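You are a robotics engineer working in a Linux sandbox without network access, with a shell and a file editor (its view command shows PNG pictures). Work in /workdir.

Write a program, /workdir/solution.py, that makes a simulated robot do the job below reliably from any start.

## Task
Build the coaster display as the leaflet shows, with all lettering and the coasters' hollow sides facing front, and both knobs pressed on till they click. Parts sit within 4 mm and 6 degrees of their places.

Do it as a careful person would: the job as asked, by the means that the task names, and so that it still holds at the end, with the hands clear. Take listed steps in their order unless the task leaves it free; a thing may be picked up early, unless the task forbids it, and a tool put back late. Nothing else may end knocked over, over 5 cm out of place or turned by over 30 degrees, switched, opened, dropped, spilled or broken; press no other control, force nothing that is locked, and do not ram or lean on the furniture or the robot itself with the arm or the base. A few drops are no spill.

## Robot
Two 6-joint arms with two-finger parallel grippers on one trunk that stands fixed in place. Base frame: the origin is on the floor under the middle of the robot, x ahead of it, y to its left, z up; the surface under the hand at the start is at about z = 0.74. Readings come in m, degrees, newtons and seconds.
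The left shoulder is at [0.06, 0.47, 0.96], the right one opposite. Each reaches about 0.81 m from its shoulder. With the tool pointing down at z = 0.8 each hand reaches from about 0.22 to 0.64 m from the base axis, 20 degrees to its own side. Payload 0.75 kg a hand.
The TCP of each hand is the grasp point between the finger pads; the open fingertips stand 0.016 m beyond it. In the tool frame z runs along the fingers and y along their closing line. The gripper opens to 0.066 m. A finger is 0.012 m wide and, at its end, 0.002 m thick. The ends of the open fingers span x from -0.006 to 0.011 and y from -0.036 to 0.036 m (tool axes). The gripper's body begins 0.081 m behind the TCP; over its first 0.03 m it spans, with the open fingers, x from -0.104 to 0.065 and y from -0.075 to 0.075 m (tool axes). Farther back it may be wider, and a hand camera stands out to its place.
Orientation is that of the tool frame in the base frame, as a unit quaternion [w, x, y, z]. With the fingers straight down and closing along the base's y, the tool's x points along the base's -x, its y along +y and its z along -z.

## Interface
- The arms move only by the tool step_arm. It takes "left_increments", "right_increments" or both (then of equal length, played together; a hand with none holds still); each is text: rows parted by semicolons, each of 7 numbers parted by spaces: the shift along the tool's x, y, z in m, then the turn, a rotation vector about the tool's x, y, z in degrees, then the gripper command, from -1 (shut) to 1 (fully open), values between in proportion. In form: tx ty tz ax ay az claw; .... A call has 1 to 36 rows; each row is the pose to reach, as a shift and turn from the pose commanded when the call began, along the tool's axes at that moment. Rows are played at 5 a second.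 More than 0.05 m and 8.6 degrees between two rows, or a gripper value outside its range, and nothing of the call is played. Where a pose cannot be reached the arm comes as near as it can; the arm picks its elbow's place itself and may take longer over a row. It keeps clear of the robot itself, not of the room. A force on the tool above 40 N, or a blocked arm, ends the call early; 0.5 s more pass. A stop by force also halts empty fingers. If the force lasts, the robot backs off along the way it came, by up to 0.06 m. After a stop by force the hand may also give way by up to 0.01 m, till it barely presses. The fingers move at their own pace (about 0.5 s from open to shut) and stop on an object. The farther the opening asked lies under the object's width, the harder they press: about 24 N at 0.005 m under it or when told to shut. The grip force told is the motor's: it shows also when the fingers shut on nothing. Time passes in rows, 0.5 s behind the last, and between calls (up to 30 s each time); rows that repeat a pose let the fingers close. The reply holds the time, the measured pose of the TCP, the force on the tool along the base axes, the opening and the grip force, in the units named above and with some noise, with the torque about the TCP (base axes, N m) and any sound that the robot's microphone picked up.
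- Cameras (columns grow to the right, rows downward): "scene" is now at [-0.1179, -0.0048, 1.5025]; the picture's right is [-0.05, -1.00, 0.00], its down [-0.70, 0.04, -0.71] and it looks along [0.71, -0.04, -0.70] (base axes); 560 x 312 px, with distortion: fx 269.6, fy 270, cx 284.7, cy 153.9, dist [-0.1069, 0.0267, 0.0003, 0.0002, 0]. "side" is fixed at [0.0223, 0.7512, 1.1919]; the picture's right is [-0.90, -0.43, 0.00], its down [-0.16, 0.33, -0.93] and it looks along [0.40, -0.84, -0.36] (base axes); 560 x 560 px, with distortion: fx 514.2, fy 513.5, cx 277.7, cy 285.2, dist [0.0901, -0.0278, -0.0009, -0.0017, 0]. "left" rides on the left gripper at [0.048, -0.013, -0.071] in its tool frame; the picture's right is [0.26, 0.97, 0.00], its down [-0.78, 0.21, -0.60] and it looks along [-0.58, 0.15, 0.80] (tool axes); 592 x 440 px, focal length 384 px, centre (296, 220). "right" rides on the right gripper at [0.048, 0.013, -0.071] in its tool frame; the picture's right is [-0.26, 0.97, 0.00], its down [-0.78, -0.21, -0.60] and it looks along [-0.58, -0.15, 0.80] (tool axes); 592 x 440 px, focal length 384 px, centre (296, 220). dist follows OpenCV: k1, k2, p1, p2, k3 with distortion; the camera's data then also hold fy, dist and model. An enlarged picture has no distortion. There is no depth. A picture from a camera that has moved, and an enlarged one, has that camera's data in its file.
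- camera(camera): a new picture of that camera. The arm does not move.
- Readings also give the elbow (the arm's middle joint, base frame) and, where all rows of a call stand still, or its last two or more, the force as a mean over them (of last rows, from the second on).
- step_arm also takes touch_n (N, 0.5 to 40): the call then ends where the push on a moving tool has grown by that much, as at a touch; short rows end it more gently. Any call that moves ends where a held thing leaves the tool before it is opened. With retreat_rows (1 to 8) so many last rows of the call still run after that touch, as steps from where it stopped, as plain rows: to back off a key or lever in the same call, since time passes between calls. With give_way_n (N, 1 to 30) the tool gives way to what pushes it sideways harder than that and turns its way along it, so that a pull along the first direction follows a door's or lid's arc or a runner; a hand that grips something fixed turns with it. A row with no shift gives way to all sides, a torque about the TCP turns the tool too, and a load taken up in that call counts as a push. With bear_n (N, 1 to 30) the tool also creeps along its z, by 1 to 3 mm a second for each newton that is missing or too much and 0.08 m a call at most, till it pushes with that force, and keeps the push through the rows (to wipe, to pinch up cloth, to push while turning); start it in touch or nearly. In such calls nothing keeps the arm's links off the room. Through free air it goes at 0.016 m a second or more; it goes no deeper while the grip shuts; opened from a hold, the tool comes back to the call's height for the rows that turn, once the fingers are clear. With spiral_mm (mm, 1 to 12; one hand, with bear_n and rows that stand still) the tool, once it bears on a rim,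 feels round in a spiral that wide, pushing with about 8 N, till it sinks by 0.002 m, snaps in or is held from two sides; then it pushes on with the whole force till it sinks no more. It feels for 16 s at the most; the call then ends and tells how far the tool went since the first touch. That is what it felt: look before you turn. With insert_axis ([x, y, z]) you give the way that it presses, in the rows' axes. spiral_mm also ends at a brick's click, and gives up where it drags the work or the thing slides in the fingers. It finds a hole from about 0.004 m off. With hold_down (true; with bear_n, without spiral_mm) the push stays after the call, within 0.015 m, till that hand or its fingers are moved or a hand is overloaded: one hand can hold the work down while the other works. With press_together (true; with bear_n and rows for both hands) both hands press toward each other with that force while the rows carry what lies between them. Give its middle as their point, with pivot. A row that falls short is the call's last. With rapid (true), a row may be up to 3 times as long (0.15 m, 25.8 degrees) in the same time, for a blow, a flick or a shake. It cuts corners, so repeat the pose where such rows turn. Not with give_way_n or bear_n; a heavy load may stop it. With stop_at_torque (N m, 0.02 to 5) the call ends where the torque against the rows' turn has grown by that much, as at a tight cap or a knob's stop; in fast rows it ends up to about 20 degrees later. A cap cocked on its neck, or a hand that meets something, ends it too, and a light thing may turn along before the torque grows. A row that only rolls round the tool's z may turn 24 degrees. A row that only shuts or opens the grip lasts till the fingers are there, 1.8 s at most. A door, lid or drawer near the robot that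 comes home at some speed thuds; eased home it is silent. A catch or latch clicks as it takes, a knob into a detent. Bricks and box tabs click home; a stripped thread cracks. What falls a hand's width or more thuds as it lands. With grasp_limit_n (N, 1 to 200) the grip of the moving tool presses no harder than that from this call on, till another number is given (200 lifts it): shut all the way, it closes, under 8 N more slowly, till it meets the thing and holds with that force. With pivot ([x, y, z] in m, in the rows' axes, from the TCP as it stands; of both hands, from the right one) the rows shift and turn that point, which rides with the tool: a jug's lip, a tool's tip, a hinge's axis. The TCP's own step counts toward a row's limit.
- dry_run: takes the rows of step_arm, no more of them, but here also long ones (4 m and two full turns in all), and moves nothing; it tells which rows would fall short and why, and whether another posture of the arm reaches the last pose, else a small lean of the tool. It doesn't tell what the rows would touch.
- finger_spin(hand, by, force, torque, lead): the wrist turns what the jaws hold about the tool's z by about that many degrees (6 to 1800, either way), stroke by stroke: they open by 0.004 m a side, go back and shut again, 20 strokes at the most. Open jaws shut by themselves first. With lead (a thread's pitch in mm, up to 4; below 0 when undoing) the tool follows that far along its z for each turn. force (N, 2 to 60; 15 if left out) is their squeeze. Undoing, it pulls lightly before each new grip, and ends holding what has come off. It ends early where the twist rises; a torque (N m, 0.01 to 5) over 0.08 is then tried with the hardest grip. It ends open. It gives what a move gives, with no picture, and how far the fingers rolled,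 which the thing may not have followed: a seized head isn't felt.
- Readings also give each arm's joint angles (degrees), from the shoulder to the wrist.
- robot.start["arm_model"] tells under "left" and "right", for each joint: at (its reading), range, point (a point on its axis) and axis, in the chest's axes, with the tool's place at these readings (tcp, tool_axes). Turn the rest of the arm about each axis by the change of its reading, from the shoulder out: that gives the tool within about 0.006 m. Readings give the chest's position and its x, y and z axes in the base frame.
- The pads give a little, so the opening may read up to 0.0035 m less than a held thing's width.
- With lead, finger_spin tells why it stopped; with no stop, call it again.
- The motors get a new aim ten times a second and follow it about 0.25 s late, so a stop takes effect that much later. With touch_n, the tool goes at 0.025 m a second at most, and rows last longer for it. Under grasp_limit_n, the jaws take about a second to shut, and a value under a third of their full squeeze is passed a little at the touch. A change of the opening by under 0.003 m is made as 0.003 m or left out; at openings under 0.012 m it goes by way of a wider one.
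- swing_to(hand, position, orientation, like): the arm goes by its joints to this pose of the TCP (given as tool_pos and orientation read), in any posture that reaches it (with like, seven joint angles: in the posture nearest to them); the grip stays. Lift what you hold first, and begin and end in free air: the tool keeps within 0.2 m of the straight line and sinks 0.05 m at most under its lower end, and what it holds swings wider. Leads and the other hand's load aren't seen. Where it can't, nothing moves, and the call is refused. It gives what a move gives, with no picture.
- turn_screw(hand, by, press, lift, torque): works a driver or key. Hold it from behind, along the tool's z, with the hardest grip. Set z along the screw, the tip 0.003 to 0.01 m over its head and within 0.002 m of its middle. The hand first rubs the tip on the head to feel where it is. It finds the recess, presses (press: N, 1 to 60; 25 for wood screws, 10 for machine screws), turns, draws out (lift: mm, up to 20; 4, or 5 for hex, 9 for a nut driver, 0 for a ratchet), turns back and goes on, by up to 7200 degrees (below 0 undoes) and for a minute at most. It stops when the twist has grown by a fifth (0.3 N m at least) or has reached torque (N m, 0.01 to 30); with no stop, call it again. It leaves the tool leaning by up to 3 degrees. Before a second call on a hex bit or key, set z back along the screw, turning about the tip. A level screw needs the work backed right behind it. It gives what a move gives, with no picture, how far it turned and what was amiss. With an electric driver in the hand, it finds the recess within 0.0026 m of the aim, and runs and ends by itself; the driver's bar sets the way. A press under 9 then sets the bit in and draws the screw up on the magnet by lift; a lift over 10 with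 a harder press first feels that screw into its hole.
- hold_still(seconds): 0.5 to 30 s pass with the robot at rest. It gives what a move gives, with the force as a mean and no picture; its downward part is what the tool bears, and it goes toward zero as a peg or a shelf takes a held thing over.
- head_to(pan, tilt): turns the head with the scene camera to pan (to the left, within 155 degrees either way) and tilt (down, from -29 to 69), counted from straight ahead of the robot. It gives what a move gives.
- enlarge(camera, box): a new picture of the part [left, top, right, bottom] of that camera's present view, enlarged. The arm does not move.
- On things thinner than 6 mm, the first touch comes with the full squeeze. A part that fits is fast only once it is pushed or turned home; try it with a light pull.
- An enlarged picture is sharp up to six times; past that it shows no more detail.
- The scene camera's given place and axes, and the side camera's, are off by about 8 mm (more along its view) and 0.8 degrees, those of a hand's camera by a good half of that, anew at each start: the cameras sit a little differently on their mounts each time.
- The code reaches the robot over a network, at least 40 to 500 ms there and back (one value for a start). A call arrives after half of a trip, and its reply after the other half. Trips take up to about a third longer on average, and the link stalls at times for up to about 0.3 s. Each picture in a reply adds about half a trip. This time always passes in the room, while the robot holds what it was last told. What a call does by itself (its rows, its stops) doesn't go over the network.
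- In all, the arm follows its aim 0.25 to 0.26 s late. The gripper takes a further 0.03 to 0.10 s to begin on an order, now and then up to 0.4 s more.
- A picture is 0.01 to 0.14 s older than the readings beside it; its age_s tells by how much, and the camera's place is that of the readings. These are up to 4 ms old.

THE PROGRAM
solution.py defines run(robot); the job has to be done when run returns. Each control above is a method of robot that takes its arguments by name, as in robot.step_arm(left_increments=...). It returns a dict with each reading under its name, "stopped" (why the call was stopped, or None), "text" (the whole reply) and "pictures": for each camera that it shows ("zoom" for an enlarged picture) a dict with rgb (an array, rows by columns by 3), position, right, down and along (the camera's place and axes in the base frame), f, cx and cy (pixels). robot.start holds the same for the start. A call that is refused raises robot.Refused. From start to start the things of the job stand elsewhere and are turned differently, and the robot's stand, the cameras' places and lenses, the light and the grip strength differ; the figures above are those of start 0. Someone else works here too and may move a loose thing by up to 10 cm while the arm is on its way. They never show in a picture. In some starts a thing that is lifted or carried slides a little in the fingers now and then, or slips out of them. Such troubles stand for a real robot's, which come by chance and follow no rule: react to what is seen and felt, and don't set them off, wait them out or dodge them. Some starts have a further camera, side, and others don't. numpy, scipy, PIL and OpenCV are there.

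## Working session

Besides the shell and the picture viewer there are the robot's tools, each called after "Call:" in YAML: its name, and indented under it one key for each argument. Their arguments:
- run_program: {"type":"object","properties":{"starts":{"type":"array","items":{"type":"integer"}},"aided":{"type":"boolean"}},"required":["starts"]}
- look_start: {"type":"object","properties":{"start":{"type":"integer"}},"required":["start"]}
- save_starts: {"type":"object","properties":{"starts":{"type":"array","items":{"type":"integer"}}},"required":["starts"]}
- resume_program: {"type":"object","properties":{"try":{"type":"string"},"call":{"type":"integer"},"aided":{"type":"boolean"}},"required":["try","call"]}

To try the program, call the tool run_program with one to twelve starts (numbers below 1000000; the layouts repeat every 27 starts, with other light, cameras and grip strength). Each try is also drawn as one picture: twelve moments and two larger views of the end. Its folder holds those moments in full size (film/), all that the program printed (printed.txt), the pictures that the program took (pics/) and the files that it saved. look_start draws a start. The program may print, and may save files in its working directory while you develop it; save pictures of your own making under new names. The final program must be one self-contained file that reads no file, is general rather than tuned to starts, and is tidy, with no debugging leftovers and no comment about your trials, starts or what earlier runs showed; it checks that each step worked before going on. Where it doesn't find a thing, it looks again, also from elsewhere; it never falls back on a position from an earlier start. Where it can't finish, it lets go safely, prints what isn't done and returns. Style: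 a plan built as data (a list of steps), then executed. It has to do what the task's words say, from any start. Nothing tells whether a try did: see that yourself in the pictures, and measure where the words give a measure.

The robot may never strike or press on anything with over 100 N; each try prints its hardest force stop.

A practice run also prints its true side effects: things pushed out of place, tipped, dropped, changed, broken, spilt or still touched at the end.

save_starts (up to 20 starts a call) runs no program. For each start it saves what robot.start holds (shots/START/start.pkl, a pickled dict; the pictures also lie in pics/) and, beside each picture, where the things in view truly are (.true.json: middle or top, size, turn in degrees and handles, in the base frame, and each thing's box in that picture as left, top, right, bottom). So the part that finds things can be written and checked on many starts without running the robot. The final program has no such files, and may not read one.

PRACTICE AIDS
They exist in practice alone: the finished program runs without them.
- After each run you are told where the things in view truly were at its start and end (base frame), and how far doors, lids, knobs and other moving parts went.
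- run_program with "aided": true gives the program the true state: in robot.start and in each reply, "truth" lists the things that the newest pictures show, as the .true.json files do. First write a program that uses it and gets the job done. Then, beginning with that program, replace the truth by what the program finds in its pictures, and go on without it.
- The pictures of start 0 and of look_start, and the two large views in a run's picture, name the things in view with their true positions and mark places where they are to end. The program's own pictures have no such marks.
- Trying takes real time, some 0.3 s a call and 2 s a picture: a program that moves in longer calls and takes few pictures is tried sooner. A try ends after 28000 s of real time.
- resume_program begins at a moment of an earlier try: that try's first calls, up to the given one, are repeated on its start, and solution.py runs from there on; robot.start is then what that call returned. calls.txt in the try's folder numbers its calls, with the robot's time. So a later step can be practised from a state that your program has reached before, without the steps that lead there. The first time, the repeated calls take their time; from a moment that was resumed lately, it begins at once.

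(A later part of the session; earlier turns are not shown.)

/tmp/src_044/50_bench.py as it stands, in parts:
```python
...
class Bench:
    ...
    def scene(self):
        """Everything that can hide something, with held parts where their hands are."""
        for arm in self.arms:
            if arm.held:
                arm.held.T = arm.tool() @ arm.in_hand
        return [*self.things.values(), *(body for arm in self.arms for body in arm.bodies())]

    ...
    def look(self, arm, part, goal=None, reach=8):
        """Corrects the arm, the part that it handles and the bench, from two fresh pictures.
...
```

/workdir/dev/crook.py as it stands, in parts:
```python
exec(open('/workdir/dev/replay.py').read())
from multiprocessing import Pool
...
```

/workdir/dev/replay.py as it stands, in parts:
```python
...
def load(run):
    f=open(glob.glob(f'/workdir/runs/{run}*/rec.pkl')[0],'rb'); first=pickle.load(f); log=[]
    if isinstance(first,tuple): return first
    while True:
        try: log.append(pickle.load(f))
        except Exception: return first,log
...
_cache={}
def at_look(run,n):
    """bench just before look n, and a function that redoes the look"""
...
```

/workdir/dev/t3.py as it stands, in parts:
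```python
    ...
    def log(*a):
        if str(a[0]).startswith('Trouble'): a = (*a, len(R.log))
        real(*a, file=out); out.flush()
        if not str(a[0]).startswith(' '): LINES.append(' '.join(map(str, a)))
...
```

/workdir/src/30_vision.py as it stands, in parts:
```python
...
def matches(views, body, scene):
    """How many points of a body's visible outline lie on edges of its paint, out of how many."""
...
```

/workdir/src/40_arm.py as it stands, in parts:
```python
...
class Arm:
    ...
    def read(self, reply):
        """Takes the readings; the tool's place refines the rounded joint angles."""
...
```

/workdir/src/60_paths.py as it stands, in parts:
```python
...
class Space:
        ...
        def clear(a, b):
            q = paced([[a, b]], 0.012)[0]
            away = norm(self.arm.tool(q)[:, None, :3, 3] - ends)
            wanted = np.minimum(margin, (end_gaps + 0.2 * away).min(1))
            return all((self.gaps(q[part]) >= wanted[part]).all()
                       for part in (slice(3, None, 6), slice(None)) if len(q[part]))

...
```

Call:
run_program:
  starts: [44,37,43,49,53,95]
  aided: true

```text
start 44: the program ran to its end; ended at 1589 s after 1059 calls; force stops 0; side effects: none; picture: runs/048_start44/film.png
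truly, at the start (base frame, m): terrazzo display plinth middle [0.544, -0.055, 0.777], turned -89.0 degrees; slotted oak riser middle [0.419, -0.057, 0.771], turned -89.0 degrees; purple display coaster middle [0.437, -0.377, 0.8], turned -89.0 degrees; blue display coaster middle [0.598, -0.358, 0.8], turned -89.0 degrees; green display coaster middle [0.329, -0.378, 0.8], turned -89.0 degrees; yellow display coaster middle [0.49, -0.36, 0.8], turned -89.0 degrees; orange display coaster middle [0.382, -0.362, 0.8], turned -89.0 degrees; red display coaster middle [0.545, -0.375, 0.8], turned -89.0 degrees; sign post middle [0.569, 0.285, 0.852], turned -89.0 degrees; sign post middle [0.57, 0.215, 0.852], turned -89.0 degrees; header sign middle [0.339, -0.058, 0.769], turned -89.0 degrees; black price tile middle [0.389, 0.248, 0.774], turned -89.0 degrees; white price tile middle [0.329, 0.247, 0.774], turned -89.0 degrees; post knob middle [0.478, 0.263, 0.762], turned -138.0 degrees; post knob middle [0.48, 0.214, 0.762], turned -89.0 degrees; coaster display work board middle [0.459, -0.056, 0.753], turned -89.0 degrees
truly, at the end (base frame, m): terrazzo display plinth middle [0.369, -0.026, 0.777], turned -88.0 degrees; slotted oak riser middle [0.407, -0.024, 0.813], turned -88.0 degrees; purple display coaster middle [0.403, 0.084, 0.868], turned -88.0 degrees; blue display coaster middle [0.407, -0.026, 0.868], turned -88.0 degrees; green display coaster middle [0.411, -0.128, 0.868], turned -88.0 degrees; yellow display coaster middle [0.354, 0.077, 0.823], turned -88.0 degrees; orange display coaster middle [0.358, -0.024, 0.823], turned -88.0 degrees; red display coaster middle [0.361, -0.131, 0.823], turned -88.0 degrees; sign post middle [0.399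, 0.155, 0.871], turned -163.0 degrees; sign post middle [0.413, -0.205, 0.871], turned -146.0 degrees; header sign middle [0.407, -0.025, 0.943], turned -88.0 degrees; black price tile middle [0.32, 0.025, 0.8], turned -88.0 degrees; white price tile middle [0.324, -0.081, 0.8], turned -88.0 degrees; post knob middle [0.399, 0.155, 0.977], turned 97.0 degrees; post knob middle [0.413, -0.205, 0.977], turned 122.0 degrees
Trouble: a move ended early: stopped in row 3 (right hand): the held thing left the tool;  | BUILT

start 37: the program ran to its end; ended at 2298 s after 1171 calls; force stops 0; side effects: none; picture: runs/048_start37/film.png
truly, at the start (base frame, m): terrazzo display plinth middle [0.577, -0.033, 0.777], turned -90.0 degrees; slotted oak riser middle [0.452, -0.033, 0.771], turned -90.0 degrees; purple display coaster middle [0.464, -0.353, 0.8], turned -90.0 degrees; blue display coaster middle [0.626, -0.338, 0.8], turned -90.0 degrees; green display coaster middle [0.356, -0.353, 0.8], turned -90.0 degrees; yellow display coaster middle [0.518, -0.337, 0.8], turned -90.0 degrees; orange display coaster middle [0.41, -0.337, 0.8], turned -90.0 degrees; red display coaster middle [0.572, -0.353, 0.8], turned -90.0 degrees; sign post middle [0.608, 0.306, 0.852], turned -90.0 degrees; sign post middle [0.608, 0.236, 0.852], turned -90.0 degrees; header sign middle [0.369, -0.009, 0.769], turned -81.0 degrees; black price tile middle [0.428, 0.272, 0.774], turned -90.0 degrees; white price tile middle [0.368, 0.272, 0.774], turned -90.0 degrees; post knob middle [0.531, 0.351, 0.762], turned 21.0 degrees; post knob middle [0.515, 0.249, 0.762], turned 14.0 degrees; coaster display work board middle [0.492, -0.033, 0.753], turned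 -90.0 degrees
truly, at the end (base frame, m): terrazzo display plinth middle [0.399, -0.004, 0.777], turned -89.0 degrees; slotted oak riser middle [0.436, -0.002, 0.813], turned -88.0 degrees; purple display coaster middle [0.434, 0.104, 0.868], turned -88.0 degrees; blue display coaster middle [0.437, -0.005, 0.868], turned -88.0 degrees; green display coaster middle [0.439, -0.106, 0.868], turned -88.0 degrees; yellow display coaster middle [0.385, 0.103, 0.823], turned -88.0 degrees; orange display coaster middle [0.387, -0.003, 0.823], turned -89.0 degrees; red display coaster middle [0.39, -0.113, 0.823], turned -89.0 degrees; sign post middle [0.432, 0.177, 0.871], turned -158.0 degrees; sign post middle [0.441, -0.183, 0.871], turned -148.0 degrees; header sign middle [0.437, -0.003, 0.943], turned -89.0 degrees; black price tile middle [0.35, 0.048, 0.8], turned -89.0 degrees; white price tile middle [0.353, -0.058, 0.8], turned -89.0 degrees; post knob middle [0.432, 0.176, 0.977], turned -100.0 degrees; post knob middle [0.441, -0.182, 0.977], turned 164.0 degrees
Trouble: the orange coaster did not stay in its place. 716 | Trouble: the orange coaster is not where it was. 761 | Trouble: the orange coaster did not stay in its place. 822 | BUILT

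start 43: the program ran to its end; ended at 1514 s after 995 calls; force stops 0; side effects: none; picture: runs/048_start43/film.png
truly, at the start (base frame, m): terrazzo display plinth middle [0.559, -0.076, 0.777], turned -91.0 degrees; slotted oak riser middle [0.434, -0.074, 0.771], turned -91.0 degrees; purple display coaster middle [0.444, -0.395, 0.8], turned -91.0 degrees; blue display coaster middle [0.606, -0.38, 0.8], turned -91.0 degrees; green display coaster middle [0.336, -0.393, 0.8], turned -91.0 degrees; yellow display coaster middle [0.498, -0.379, 0.8], turned -91.0 degrees; orange display coaster middle [0.39, -0.378, 0.8], turned -91.0 degrees; red display coaster middle [0.552, -0.396, 0.8], turned -91.0 degrees; sign post middle [0.593, 0.264, 0.852], turned -91.0 degrees; sign post middle [0.592, 0.194, 0.852], turned -91.0 degrees; header sign middle [0.309, -0.026, 0.769], turned -92.0 degrees; black price tile middle [0.413, 0.231, 0.774], turned -91.0 degrees; white price tile middle [0.353, 0.232, 0.774], turned -91.0 degrees; post knob middle [0.518, 0.275, 0.762], turned -6.0 degrees; post knob middle [0.502, 0.176, 0.762], turned 118.0 degrees; coaster display work board middle [0.474, -0.075, 0.753], turned -91.0 degrees
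truly, at the end (base frame, m): terrazzo display plinth middle [0.382, -0.045, 0.777], turned -89.0 degrees; slotted oak riser middle [0.419, -0.044, 0.813], turned -89.0 degrees; purple display coaster middle [0.418, 0.065, 0.868], turned -89.0 degrees; blue display coaster middle [0.419, -0.046, 0.868], turned -89.0 degrees; green display coaster middle [0.422, -0.147, 0.868], turned -89.0 degrees; yellow display coaster middle [0.369, 0.064, 0.823], turned -89.0 degrees; orange display coaster middle [0.37, -0.042, 0.823], turned -89.0 degrees; red display coaster middle [0.373, -0.148, 0.823], turned -89.0 degrees; sign post middle [0.416, 0.136, 0.871], turned -108.0 degrees; sign post middle [0.423, -0.224, 0.871], turned 115.0 degrees; header sign middle [0.42, -0.044, 0.943], turned -89.0 degrees; black price tile middle [0.334, 0.007, 0.8], turned -89.0 degrees; white price tile middle [0.336, -0.099, 0.8], turned -89.0 degrees; post knob middle [0.416, 0.136, 0.977], turned 20.0 degrees; post knob middle [0.423, -0.224, 0.977], turned -130.0 degrees
BUILT

start 49: the program ran to its end; ended at 2084 s after 1034 calls; force stops 0; side effects: none; picture: runs/048_start49/film.png
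truly, at the start (base frame, m): terrazzo display plinth middle [0.555, -0.078, 0.777], turned -92.0 degrees; slotted oak riser middle [0.43, -0.073, 0.771], turned -92.0 degrees; purple display coaster middle [0.43, -0.393, 0.8], turned -92.0 degrees; blue display coaster middle [0.593, -0.383, 0.8], turned -92.0 degrees; green display coaster middle [0.322, -0.389, 0.8], turned -92.0 degrees; yellow display coaster middle [0.485, -0.379, 0.8], turned -92.0 degrees; orange display coaster middle [0.377, -0.375, 0.8], turned -92.0 degrees; red display coaster middle [0.538, -0.397, 0.8], turned -92.0 degrees; sign post middle [0.598, 0.261, 0.852], turned -92.0 degrees; sign post middle [0.595, 0.191, 0.852], turned -92.0 degrees; header sign middle [0.343, 0.004, 0.769], turned -105.0 degrees; black price tile middle [0.417, 0.233, 0.774], turned -92.0 degrees; white price tile middle [0.357, 0.235, 0.774], turned -92.0 degrees; post knob middle [0.482, 0.37, 0.753], turned -60.0 degrees; post knob middle [0.489, 0.168, 0.762], turned 67.0 degrees; coaster display work board middle [0.47, -0.074, 0.753], turned -92.0 degrees
truly, at the end (base frame, m): terrazzo display plinth middle [0.379, -0.042, 0.777], turned -89.0 degrees; slotted oak riser middle [0.417, -0.042, 0.813], turned -89.0 degrees; purple display coaster middle [0.416, 0.067, 0.868], turned -90.0 degrees; blue display coaster middle [0.417, -0.045, 0.868], turned -89.0 degrees; green display coaster middle [0.418, -0.145, 0.868], turned -90.0 degrees; yellow display coaster middle [0.367, 0.066, 0.823], turned -90.0 degrees; orange display coaster middle [0.368, -0.04, 0.823], turned -90.0 degrees; red display coaster middle [0.369, -0.149, 0.823], turned -90.0 degrees; sign post middle [0.415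, 0.138, 0.871], turned 180.0 degrees; sign post middle [0.418, -0.222, 0.871], turned 105.0 degrees; header sign middle [0.416, -0.042, 0.943], turned -89.0 degrees; black price tile middle [0.331, 0.01, 0.8], turned -89.0 degrees; white price tile middle [0.332, -0.095, 0.8], turned -89.0 degrees; post knob middle [0.415, 0.138, 0.977], turned -177.0 degrees; post knob middle [0.418, -0.222, 0.977], turned -109.0 degrees
BUILT

start 53: the program ran to its end; ended at 1663 s after 1093 calls; force stops 0; side effects: none; picture: runs/048_start53/film.png
truly, at the start (base frame, m): terrazzo display plinth middle [0.574, -0.045, 0.777], turned 88.0 degrees; slotted oak riser middle [0.462, -0.131, 0.771], turned 93.0 degrees; purple display coaster middle [0.488, -0.376, 0.8], turned -89.0 degrees; blue display coaster middle [0.65, -0.356, 0.8], turned -89.0 degrees; green display coaster middle [0.38, -0.378, 0.8], turned -89.0 degrees; yellow display coaster middle [0.542, -0.358, 0.8], turned -89.0 degrees; orange display coaster middle [0.434, -0.361, 0.8], turned -89.0 degrees; red display coaster middle [0.596, -0.373, 0.8], turned -89.0 degrees; sign post middle [0.613, 0.288, 0.852], turned -89.0 degrees; sign post middle [0.615, 0.218, 0.852], turned -89.0 degrees; header sign middle [0.387, -0.058, 0.769], turned -89.0 degrees; black price tile middle [0.434, 0.248, 0.774], turned -89.0 degrees; white price tile middle [0.374, 0.247, 0.774], turned -89.0 degrees; post knob middle [0.531, 0.333, 0.762], turned 139.0 degrees; post knob middle [0.533, 0.226, 0.762], turned -35.0 degrees; coaster display work board middle [0.507, -0.055, 0.753], turned -89.0 degrees
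truly, at the end (base frame, m): terrazzo display plinth middle [0.413, -0.025, 0.777], turned 93.0 degrees; slotted oak riser middle [0.376, -0.027, 0.813], turned 93.0 degrees; purple display coaster middle [0.381, -0.136, 0.868], turned 93.0 degrees; blue display coaster middle [0.376, -0.025, 0.868], turned 93.0 degrees; green display coaster middle [0.37, 0.078, 0.868], turned 93.0 degrees; yellow display coaster middle [0.43, -0.133, 0.823], turned 93.0 degrees; orange display coaster middle [0.425, -0.028, 0.823], turned 93.0 degrees; red display coaster middle [0.419, 0.082, 0.823], turned 93.0 degrees; sign post middle [0.366, 0.152, 0.871], turned -121.0 degrees; sign post middle [0.384, -0.207, 0.871], turned -147.0 degrees; header sign middle [0.376, -0.028, 0.943], turned 93.0 degrees; black price tile middle [0.463, -0.075, 0.8], turned 93.0 degrees; white price tile middle [0.458, 0.029, 0.8], turned 93.0 degrees; post knob middle [0.366, 0.152, 0.977], turned -133.0 degrees; post knob middle [0.384, -0.207, 0.977], turned 161.0 degrees
Trouble: a move ended early: stopped in row 7 (right hand): the held thing left the tool;  | BUILT

start 95: the program ran to its end; ended at 1715 s after 989 calls; force stops 0; side effects: none; picture: runs/048_start95/film.png
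truly, at the start (base frame, m): terrazzo display plinth middle [0.541, -0.011, 0.777], turned 83.0 degrees; slotted oak riser middle [0.421, -0.041, 0.771], turned -91.0 degrees; purple display coaster middle [0.43, -0.361, 0.8], turned -91.0 degrees; blue display coaster middle [0.592, -0.347, 0.8], turned -91.0 degrees; green display coaster middle [0.322, -0.359, 0.8], turned -91.0 degrees; yellow display coaster middle [0.484, -0.345, 0.8], turned -91.0 degrees; orange display coaster middle [0.376, -0.344, 0.8], turned -91.0 degrees; red display coaster middle [0.538, -0.362, 0.8], turned -91.0 degrees; sign post middle [0.58, 0.297, 0.852], turned -91.0 degrees; sign post middle [0.579, 0.227, 0.852], turned -91.0 degrees; header sign middle [0.365, -0.04, 0.769], turned -95.0 degrees; black price tile middle [0.4, 0.265, 0.774], turned -91.0 degrees; white price tile middle [0.34, 0.265, 0.774], turned -91.0 degrees; post knob middle [0.475, 0.313, 0.762], turned 6.0 degrees; post knob middle [0.489, 0.229, 0.762], turned -91.0 degrees; coaster display work board middle [0.461, -0.041, 0.753], turned -91.0 degrees
truly, at the end (base frame, m): terrazzo display plinth middle [0.367, -0.008, 0.777], turned 89.0 degrees; slotted oak riser middle [0.329, -0.008, 0.813], turned -91.0 degrees; purple display coaster middle [0.328, -0.115, 0.868], turned 89.0 degrees; blue display coaster middle [0.33, -0.009, 0.868], turned 89.0 degrees; green display coaster middle [0.33, 0.099, 0.868], turned 89.0 degrees; yellow display coaster middle [0.377, -0.117, 0.823], turned 89.0 degrees; orange display coaster middle [0.379, -0.006, 0.823], turned 89.0 degrees; red display coaster middle [0.381, 0.1, 0.823], turned 89.0 degrees; sign post middle [0.332, 0.172, 0.871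], turned -110.0 degrees; sign post middle [0.327, -0.188, 0.871], turned 156.0 degrees; header sign middle [0.33, -0.008, 0.943], turned 89.0 degrees; black price tile middle [0.414, -0.062, 0.8], turned 89.0 degrees; white price tile middle [0.416, 0.044, 0.8], turned 89.0 degrees; post knob middle [0.332, 0.172, 0.977], turned -119.0 degrees; post knob middle [0.327, -0.188, 0.977], turned -2.0 degrees
BUILT
```

```bash
cd /workdir; grep -n -i "orange" -B1 -A1 runs/048_start37/log.txt | cut -c1-190 | sed -n 1,70p; cat dev/looks.py
```

```text
111-   look 67 yellow coaster 0.81 part [-0.39  1.16 -0.38 -0.   -0.12  0.11] arm [-1.31 -0.09 -0.34]
112: > take orange coaster right 0.1 t=1271 call 673
113:   look 68 orange coaster 0.61 part [-0.78  0.24 -0.08 -0.   -0.27  0.05] arm [-1.45 -0.14 -0.  ]
114:   look 69 orange coaster 0.63 part [-1.39 -0.13  0.14 -0.05 -0.23  0.47] arm [-0.67 -0.06  0.16]
115: > put orange coaster on plinth t=1299 call 689
116:   look 70 orange coaster 0.46 part [-1.57 -0.19 -1.4  -0.03  0.16 -0.46] arm [-1.64 -0.15 -0.79]
117:   look 71 orange coaster 0.52 part [-0.88  0.2  -0.02 -0.    0.12  0.11] arm [-0.75  0.12 -0.02]
118:   look 72 orange coaster 0.45 part [-0.83 -0.03 -0.    0.05  0.1   0.04] arm [-0.89 -0.01  0.2 ]
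119: > let_go orange coaster off [ 0.53  0.56 -1.28] t=1338 call 711
120:   look 73 orange coaster 0.37 part [-0.02 -2.88 -0.01 -0.   -0.18  0.02] arm [-0.72  0.11  0.68]
121:Trouble: the orange coaster did not stay in its place. 716
122: > hunt orange coaster t=1361 call 733
123: > take orange coaster right 0.3 t=1449 call 757
124:   look 74 orange coaster 0.39 part [-0.27 -0.05 -0.08  0.   -0.12 -0.  ] arm [-1.26  0.22  0.63]
125:Trouble: the orange coaster is not where it was. 761
126: > take orange coaster right 0.2 t=1492 call 778
127:   look 75 orange coaster 0.40 part [ 0.25  0.08 -0.01 -0.   -0.01  0.01] arm [-1.56  0.38  0.44]
128:   look 76 orange coaster 0.51 part [-0.04 -0.04 -0.25  0.03 -0.01 -0.17] arm [-0.53  0.11  0.01]
129: > put orange coaster on plinth t=1533 call 794
130:   look 77 orange coaster 0.52 part [-0.9   1.05  1.7   0.2  -0.17 -0.05] arm [-1.11  0.76  1.48]
131:   look 78 orange coaster 0.49 part [-1.02  0.   -0.35 -0.03  0.22  0.18] arm [-0.7   0.16  0.25]
132:   look 79 orange coaster 0.53 part [-0.35  0.39 -1.09  0.   -0.95 -0.51] arm [-1.23  0.13 -1.24]
133: > let_go orange coaster off [ 0.58  1.84 -2.51] t=1568 call 817
134:   look 80 orange coaster 0.38 part [-0.4   0.04 -0.04  0.   -0.25  0.03] arm [-0.93  0.17  1.58]
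135:Trouble: the orange coaster did not stay in its place. 822
136: > hunt orange coaster t=1591 call 839
137: > take orange coaster left 0.2 t=1782 call 887
138:   look 81 orange coaster 0.72 part [-0.39  0.02 -0.31  0.    1.01 -0.13] arm [ 0.11 -0.69 -0.6 ]
139:   look 82 orange coaster 0.58 part [ 1.37 -0.46 -0.43  0.06 -0.32  0.17] arm [ 0.66 -0.24 -0.61]
140: > put orange coaster on plinth t=1824 call 903
141:   look 83 orange coaster 0.55 part [ 0.58 -0.38  0.59 -0.07 -0.35 -0.08] arm [ 0.33 -0.41  0.87]
142:   look 84 orange coaster 0.59 part [-0.04 -0.54 -0.14  0.03  0.35  0.11] arm [ 0.24 -0.63  0.08]
143:   look 85 orange coaster 0.71 part [ 0.21 -0.39 -0.48  0.03  0.03  0.54] arm [ 0.14 -0.31 -0.95]
144: > let_go orange coaster off [ 0.11 -2.07 -1.49] t=1857 call 925
145:   look 86 orange coaster 0.76 part [-0.49  1.55 -0.22  0.    0.25  0.09] arm [ 0.45 -0.21  0.69]
146- > take red coaster right 0.2 t=1865 call 930
import sys,glob,pickle,cv2,numpy as np
# usage: looks.py run i j k ...
L=pickle.load(open(glob.glob(f'/workdir/runs/{sys.argv[1]}*/looks.pkl')[0],'rb'))
ims=[cv2.imdecode(L[int(i)],1) for i in sys.argv[2:]]
W=max(i.shape[1] for i in ims); ims=[cv2.copyMakeBorder(i,0,0,0,W-i.shape[1],0) for i in ims]
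c=2 if len(ims)>3 else 1
ims+=[ims[0]*0]*(-len(ims)%c)
cv2.imwrite('/workdir/dev/a.png',np.vstack([np.hstack(ims[i:i+c]) for i in range(0,len(ims),c)]))
```

```bash
cd /workdir; python3 dev/looks.py 048_start37 68 70 73 74 80 86; sed -n 1,215p src/30_vision.py
```

```text
# ---------------------------------------------------------------------------
# Vision: outlines of the solids, fitted to pictures
# ---------------------------------------------------------------------------

# Paint: its hue and how far that strays (degrees), then the ranges of its saturation,
# of its brightness, and of its brightness against that of its surroundings.
ANY = (0.0, 9.0)
PAINTS = {
    "purple": (275, 22, (0.22, 1.0), (0.15, 9), ANY),
    "blue": (220, 18, (0.30, 1.0), (0.15, 9), ANY),
    "green": (132, 20, (0.22, 1.0), (0.25, 9), ANY),
    "yellow": (53, 10, (0.22, 1.0), (0.30, 9), ANY),
    "orange": (24, 7, (0.42, 1.0), (0.30, 9), ANY),
    "red": (358, 9, (0.28, 1.0), (0.20, 9), ANY),
    "pink": (342, 16, (0.15, 0.55), (0.35, 9), ANY),
    "teal": (170, 18, (0.20, 1.0), (0.08, 0.7), ANY),
    "wood": (33, 9, (0.25, 0.80), (0.20, 9), ANY),
    "brass": (43, 10, (0.45, 1.0), (0.15, 9), ANY),
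    "grey": (0, 180, (0.0, 0.22), (0.28, 0.8), (0, 1.05)),
    "stone": (0, 180, (0.0, 0.55), (0.55, 9), (0.98, 9)),
    "white": (0, 180, (0.0, 0.16), (0.60, 9), (1.0, 9)),
    "black": (0, 180, (0.0, 0.40), (0.0, 0.45), (0, 0.88)),
    "hole": (0, 180, (0.0, 1.0), (0.0, 0.55), (0, 0.75)),
}


def within(value, low, high, soft):
    return np.clip(1 + np.minimum(value - low, high - value) / soft, 0, 1)


def white_of(rgb):
    """The colour of white in a picture that shows mostly table, board and walls."""
    pixels = cv2.blur(rgb.astype("f4"), (5, 5))[::3, ::3].reshape(-1, 3) + 1
    level = pixels.mean(1)
    bright = pixels[level > np.percentile(level, 55)]
    return np.median(bright / bright.mean(1, keepdims=True), 0) * np.percentile(level, 80)


def paint_maps(image, around):
    """How much each pixel looks like each paint (0 to 255), in surroundings so many px wide."""
    smooth = cv2.GaussianBlur(image, (0, 0), 0.8)
    hue, saturation, value = cv2.split(cv2.cvtColor(smooth, cv2.COLOR_RGB2HSV))
    tones = saturation, value, value / (cv2.blur(value, (around, around)) + 0.01)
    maps = {}
    for paint, (middle, stray, *ranges) in PAINTS.items():
        like = 255 * within(180 - abs(abs(hue - middle) - 180), -stray, stray, stray * 0.7)
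        for tone, limits in zip(tones, ranges):
            like *= within(tone, *limits, 0.1)
        maps[paint] = like.astype(np.uint8)
    return maps


def stated_pose(picture):
    u, _, v = np.linalg.svd(np.column_stack([picture[k] for k in ("right", "down", "along")]))
    T = pose(picture["position"])
    T[:3, :3] = u @ v
    return T


class View:
    """An undistorted picture and the pose T of its camera."""

    def __init__(self, picture, T, white, around=31):
        self.T, self.rgb, self.white = T, picture["rgb"], white
        self.focal = picture["f"]
        self.centre = np.array([picture["cx"], picture["cy"]]) - 0.5
        self.size = np.array(self.rgb.shape[1::-1])
        self.maps, self.blind = paint_maps((self.rgb / white).astype("f4"), around), {}
        self.q = self.covariance = None

    def colours(self, pixels):
        return read_at(self.rgb, pixels) / self.white

    def likeness(self, paint, pixels):
        """How much a table of places looks like the paint, from 0 to 1."""
        return read_at(self.maps[paint], pixels) / np.float32(255)

    def project(self, points):
        local = (points - self.T[:3, 3]) @ self.T[:3, :3]
        depth = np.maximum(local[..., 2], 1e-3)
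        return self.focal * local[..., :2] / depth[..., None] + self.centre, depth

    def shows(self, points):
        pixels, depth = self.project(points)
        return (depth > 0.02) & (pixels > 3).all(-1) & (pixels < self.size - 4).all(-1)

    def sees(self, points, paint, scene):
        """Which points are in the picture, neither hidden nor where it is blind to the paint."""
        seen = self.shows(points)
        seen[seen] = ~hidden(self.T[:3, 3], points[seen], scene)
        if paint in self.blind:
            columns, rows = self.project(points[seen])[0].round().astype(int).T
            seen[seen] = self.blind[paint][rows, columns] == 0
        return seen

    def blot(self, paint, points, outside=False):
        """Makes the view blind to a paint inside or outside the outline of some points."""
        if not self.shows(points).any():
            return
        outline = cv2.convexHull(self.project(points)[0].round().astype(np.int32))
        area = cv2.fillConvexPoly(np.zeros_like(self.maps[paint]), outline, 1) ^ outside
        self.blind[paint] = self.blind.get(paint, 0) | cv2.polylines(area, [outline], True, 1, 5)
        self.maps[paint][self.blind[paint] > 0] = 0


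def read_at(image, pixels):
    """Values at a table of pixel places; zero outside the picture."""
    return cv2.remap(image, pixels.astype("f4"), None, cv2.INTER_LINEAR)


class Outline:
    """Points along those edges of a body that a view should show."""

    def __init__(self, view, body, scene=(), gap=5):
        self.view, self.body = view, body
        shape, eye = body.shape, view.T[:3, 3]
        sight = carry(inv(body.T), eye[None]) - (shape.a + shape.b) / 2
        facing, other = ((unit(sight) * face).sum(1) for face in (shape.face, shape.other))
        edges = np.flatnonzero(((facing > 0) != (other > 0)) | (shape.mark & (facing > 0.2)))
        along = (shape.b - shape.a)[edges]
        length = norm(np.cross(along, unit(sight[edges]))) / np.maximum(norm(sight[edges]), 0.1)
        ends = np.cumsum(np.minimum(length * view.focal / gap, 200))
        marks = np.arange(0.5, ends[-1])
        index = np.searchsorted(ends, marks)
        starts = np.r_[0, ends[:-1]][index]
        share = (marks - starts) / (ends[index] - starts)
        points = shape.a[edges[index]] + share[:, None] * along[index]
        seen = view.sees(carry(body.T, points), shape.paints[0], {body, *scene})
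        self.points, index = points[seen], index[seen]
        self.paint = shape.paint[edges[index]]
        pixels = self.pixels(body.T)
        tangent = self.pixels(body.T, unit(along[index]) * 1e-4) - pixels
        outward = self.pixels(body.T, shape.out[edges[index]] * 1e-4) - pixels
        normal = unit(tangent[:, ::-1] * [1, -1])
        self.normals = normal * np.sign((normal * outward).sum(1, keepdims=True))

    def __len__(self):
        return len(self.points)

    def pixels(self, T, offset=0.0):
        return self.view.project(carry(T, self.points + offset))[0]

    def likeness(self, pixels):
        """How like its own paint each point is, at a table of places (rows x points)."""
        values = np.zeros(pixels.shape[:2], "f4")
        for paint in set(self.paint):
            mine = self.paint == paint
            values[:, mine] = self.view.likeness(paint, pixels[:, mine])
        return values

    def contrast(self, poses, width):
        """For each pose of the body, the sum of paint inside less paint outside the outline."""
        sums = []
        for first in range(0, len(poses), 2000):
            pixels = self.pixels(poses[first:first + 2000])
            inside = self.likeness(pixels - width * self.normals)
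            sums.append((inside * (1 - 0.8 * self.likeness(pixels + width * self.normals))).sum(1))
        return np.concatenate(sums)

    def edges(self, reach):
        """Offset (px) of the likeliest edge along each normal, and a weight for it."""
        view, normals = self.view, self.normals
        steps = span(reach + 5, 0.5)
        pixels = self.pixels(self.body.T) + steps[:, None, None] * normals
        colours = sum(view.colours(pixels + side * normals[:, ::-1] * [1, -1])
                      for side in (-1.2, 0, 1.2)) / 3
        slope = norm(gaussian_filter1d(colours, 1.6, axis=0, order=1))
        paint = self.likeness(pixels)
        inside = np.maximum(np.roll(paint, 4, 0), np.roll(paint, 7, 0))
        outside = np.minimum(np.roll(paint, -4, 0), np.roll(paint, -7, 0))
        before, after = np.roll(slope, 1, 0), np.roll(slope, -1, 0)
        weight = ((slope > before) & (slope >= after)) * np.clip(slope / 0.03 - 0.2, 0, 1)
        weight *= inside * (1 - 0.8 * outside) * (abs(steps) <= reach)[:, None]
        nearness = np.exp(-(steps / reach) ** 2)[:, None]
        best = (weight * nearness * slope ** 0.3).argmax(0), np.arange(len(self))
        curve = np.minimum(before[best] - 2 * slope[best] + after[best], -1e-9)
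        fine = np.clip(0.25 * (before[best] - after[best]) / curve, -0.5, 0.5)
        return steps[best[0]] + fine, weight[best]

    def gradient(self):
        """The points in the world, and how a shift of each moves it along its normal (px/m)."""
        world = carry(self.body.T, self.points)
        local = carry(inv(self.view.T), world)
        sideways = (self.normals * local[:, :2]).sum(1) / local[:, 2]
        gradient = np.column_stack([self.normals, -sideways]) * self.view.focal / local[:, 2:]
        return world, gradient @ self.view.T[:3, :3].T


def outlines(views, bodies, scene, gap=5):
    found = (Outline(view, body, scene, gap) for view in views for body in bodies)
    return [outline for outline in found if len(outline) >= 4]


class Free:
    """An unknown motion that some views and bodies share, with its spread (mm, degrees)."""

    def __init__(self, members, frame, shift, turn):
        self.members, self.frame = list(members), frame.copy()
        self.spread = np.r_[np.ones(3) * shift * MM, np.ones(3) * turn * DEG] + 1e-7
        self.moved = np.zeros(6)

    def move(self, step):
        motion = self.frame @ untwist(step) @ inv(self.frame)
        for member in self.members:
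            member.T = motion @ member.T
        self.moved += step

    def columns(self, world, gradient):
        axes = self.frame[:3, :3]
        return np.hstack([gradient @ axes, np.cross(world - self.frame[:3, 3], gradient) @ axes])


def fit(views, bodies, scene, frees, reach=8):
```

View /workdir/dev/a.png

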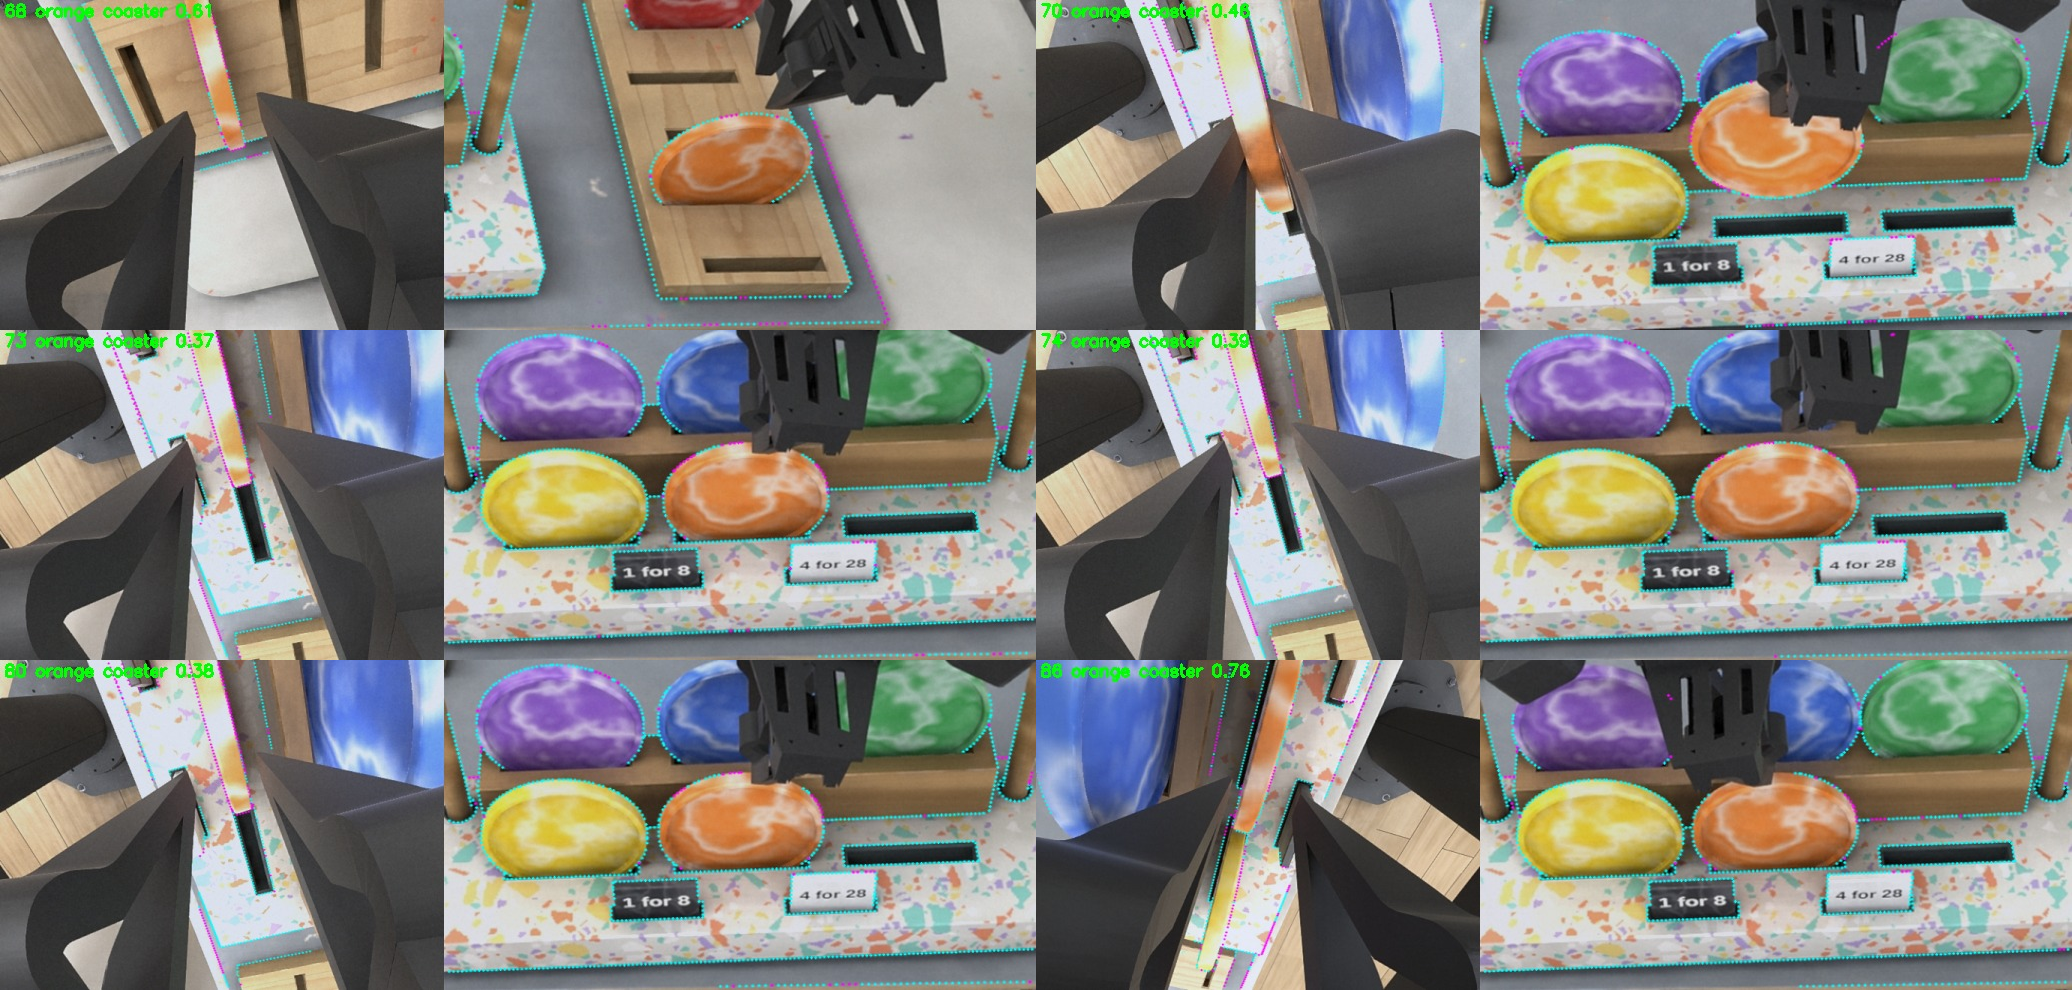

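```bash
cd /workdir; sed -n 215,276p src/30_vision.py; grep -n "agreement(\|matches(" src/*.py | cut -c1-150; grep -h "  look " runs/0{38,39,44,46,48}_*/log.txt | awk '{for(i=3;i<=NF;i++) if($i=="part"){n=$3; if(i>5) n=n" "$4; print $(i-1), n; break}}' | sort -n | awk '$1<0.55' | awk '{k=$2" "$3; c[k]++; if(!(k in m)) m[k]=""; if(c[k]<9) m[k]=m[k]" "$1} END {for(k in c) print k, c[k], m[k]}'
```

```text
def fit(views, bodies, scene, frees, reach=8):
    """Moves the frees till the bodies' outlines lie on the edges in the views.

    Returns the covariance of the frees' motions.
    """
    prior = np.concatenate([free.spread for free in frees]) ** -2.0
    for turn, reach in enumerate(np.geomspace(reach, 2.5, 6)):
        if turn % 3 == 0:
            lines = outlines(views, bodies, scene)
        rows, offsets, weights = [np.zeros((0, len(prior)))], [[]], [[]]
        for line in lines:
            world, gradient = line.gradient()
            offset, weight = line.edges(reach * max(1, np.median(norm(gradient)) * MM / 3))
            rows.append(np.hstack([
                free.columns(world, gradient)
                * ((line.body in free.members) - (line.view in free.members)) for free in frees]))
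            noise = 0.5 ** 2 + (0.3 * MM * norm(gradient)) ** 2
            offsets.append(offset)
            weights.append(weight / noise * min(1, 30 / len(line)))
        J, offset, weight = np.vstack(rows), np.concatenate(offsets), np.concatenate(weights)
        pull = prior * np.concatenate([free.moved for free in frees])
        step = np.zeros(len(prior))
        for softness in (1.0, 0.5, 0.3, 0.3):
            trust = weight / (1 + ((offset - J @ step) / (softness * reach)) ** 2) ** 2
            information = J.T @ (J * trust[:, None]) + np.diag(prior)
            step = np.linalg.solve(information, J.T @ (trust * offset) - pull)
        for free, part in zip(frees, step.reshape(-1, 6)):
            free.move(part)
    return inv(information)


def matches(views, body, scene):
    """How many points of a body's visible outline lie on edges of its paint, out of how many."""
    good = count = 0
    for line in outlines(views, [body], scene, 3):
        slack = 1.0 + 0.7 * MM * norm(line.gradient()[1])
        offset, weight = line.edges(slack.max() + 1)
        good += (np.minimum(2 * weight, 1) * (abs(offset) < slack)).sum()
        count += len(line)
    return good, max(count, 8)


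def agreement(views, body, scene):
    good, count = matches(views, body, scene)
    return good / count


def sweep(views, bodies, scene, motions, width=2.0):
    """The best of some motions (in the world) for bodies that move together, and its score."""
    lines = outlines(views, bodies, scene, 6)
    score = np.zeros(len(motions))
    for line in lines:
        score += line.contrast(motions @ line.body.T, width)
    return motions[score.argmax()], score.max() / max(8, sum(map(len, lines)))


def flat_motions(centre, reach, step, turn=0.0, turn_step=1.0):
    """Level shifts (mm) and turns (degrees) about a point."""
    table = grid(span(reach[0], step), span(reach[1], step), span(turn, turn_step))
    return pose(centre + table * [MM, MM, 0], table * Z * DEG) @ pose(-centre)


src/30_vision.py:246:def matches(views, body, scene):
src/30_vision.py:257:def agreement(views, body, scene):
src/30_vision.py:258:    good, count = matches(views, body, scene)
src/50_bench.py:137:            agreement(views, body, self.scene()) > SEEN
src/50_bench.py:163:        stayed = matches(views, body, scene)[0]
src/50_bench.py:173:            good, count = matches(views, body, scene)
src/50_bench.py:214:            good, count = matches(views, part, scene)
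src/50_bench.py:229:        good, count = matches(views, part, scene)
src/50_bench.py:276:        return agreement(views, part, scene)
src/50_bench.py:289:        good, count = matches(views, part, scene)
src/50_bench.py:297:                found, among = matches(views, part, scene)
src/50_bench.py:312:        good, count = matches(views, part, self.scene())
src/60_paths.py:141:        if agreement([view], bench["plinth"], bench.scene()) > 0.45:
src/90_plan.py:73:        if agreement(views, part, bench.scene()) < SEEN:
post 1 2  0.54 0.54
post 2 2  0.52 0.53
knob 1 36  0.31 0.38 0.38 0.38 0.39 0.40 0.40 0.42
white tile 1  0.40
orange coaster 21  0.37 0.38 0.39 0.40 0.43 0.44 0.45 0.45
black tile 11  0.33 0.36 0.42 0.44 0.46 0.49 0.50 0.52
```

```bash
cd /workdir; cat > dev/agree.py <<'EOF'
exec(open('/workdir/dev/replay.py').read())
import re
from multiprocessing import Pool
def one(d):
    run=d.split('/')[-2]; L=open(d).read().split('\n'); out=[]
    for i,l in enumerate(L):
        m=re.match(r'\s+look (\d+) (.*) (\d\.\d\d) part',l)
        if m and float(m[3])<0.46 and (L[i-1].startswith((' > take',' > let_go')) or L[i+1].startswith('Trouble')):
            try:
                b,arm,part,a,k=at_look(run,int(m[1])); r=b.look(arm,part,*a,**k)
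                v=[matches([x],part,b.scene()) for x in b.last_views]
                out.append('%s %s %s %.2f hand %d/%d head %d/%d %s | %s'%(run,m[1],m[2],r,*v[0],*v[1],L[i-1][3:9],L[i+1][:60] if L[i+1].startswith('Tr') else ''))
            except Exception as e: out.append(run+' '+repr(e)[:50])
    import builtins; _cache.clear()
    return out
with Pool(2) as p:
    for o in p.imap(one,sorted(glob.glob('/workdir/runs/0[34]*/log.txt'))):
        for l in o: print(l,flush=True)
EOF
time timeout 560 python3 dev/agree.py
```

```text
033_start171 103 knob 1 0.44 hand 35/80 head 0/8 let_go | 
038_start1004 43 black tile 0.44 hand 15/55 head 15/15 let_go | 
044_start314 73 orange coaster 0.44 hand 19/93 head 64/98 let_go | 
044_start339 43 black tile 0.36 hand 17/56 head 5/8 let_go | Trouble: the black tile did not stay in its place. 444
044_start353 43 black tile 0.42 hand 18/56 head 8/8 let_go | 
048_start37 73 orange coaster 0.37 hand 30/134 head 49/83 let_go | Trouble: the orange coaster did not stay in its place. 716
048_start37 74 orange coaster 0.39 hand 23/125 head 64/100 take o | Trouble: the orange coaster is not where it was. 761
048_start37 75 orange coaster 0.40 hand 24/125 head 66/101 take o | 
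048_start37 80 orange coaster 0.38 hand 29/133 head 53/82 let_go | Trouble: the orange coaster did not stay in its place. 822
real	0m3.287s
user	0m3.252s
sys	0m1.381s
```

```bash
cd /workdir; grep -n "black tile" runs/044_start339/log.txt | cut -c1-120; python3 - <<'EOF'
import glob,pickle,cv2,numpy as np
ims=[]
for r,i in (('044_start339',43),('044_start353',43),('038_start1004',43),('033_start171',103)):
    ims.append(cv2.imdecode(pickle.load(open(f'/workdir/runs/{r}/looks.pkl','rb'))[i],1))
cv2.imwrite('/workdir/dev/a.png',np.vstack([np.hstack(ims[:2]),np.hstack(ims[2:])]))
EOF
```

```text
66: > take black tile left 0.0 t=625 call 403
67:   look 38 black tile 0.92 part [ 2.04  0.37 -0.03  0.01  0.06 -0.35] arm [-0.47 -0.36 -0.65]
68:   look 39 black tile 0.57 part [-0.61 -0.28  0.14 -0.03  0.05 -0.35] arm [-1.03 -0.34  0.26]
69: > put black tile on plinth t=650 call 419
70:   look 40 black tile 0.76 part [-0.66  0.09 -0.39  0.64 -0.11  0.41] arm [-0.57 -0.61 -1.2 ]
71:   look 41 black tile 0.60 part [-0.69 -0.34 -0.01 -0.21  0.2  -0.22] arm [-0.5  -0.1   0.07]
72:   look 42 black tile 0.99 part [-0.35 -0.02  0.16 -0.17  0.06 -0.01] arm [-0.32 -0.11  0.24]
73: > let_go black tile off [ 0.03 -0.39 -0.14] t=676 call 439
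74:   look 43 black tile 0.36 part [ 0.   -0.11  0.02  0.    0.06 -0.04] arm [-0.39 -0.3  -0.05]
75:Trouble: the black tile did not stay in its place. 444
76: > hunt black tile t=693 call 461
```

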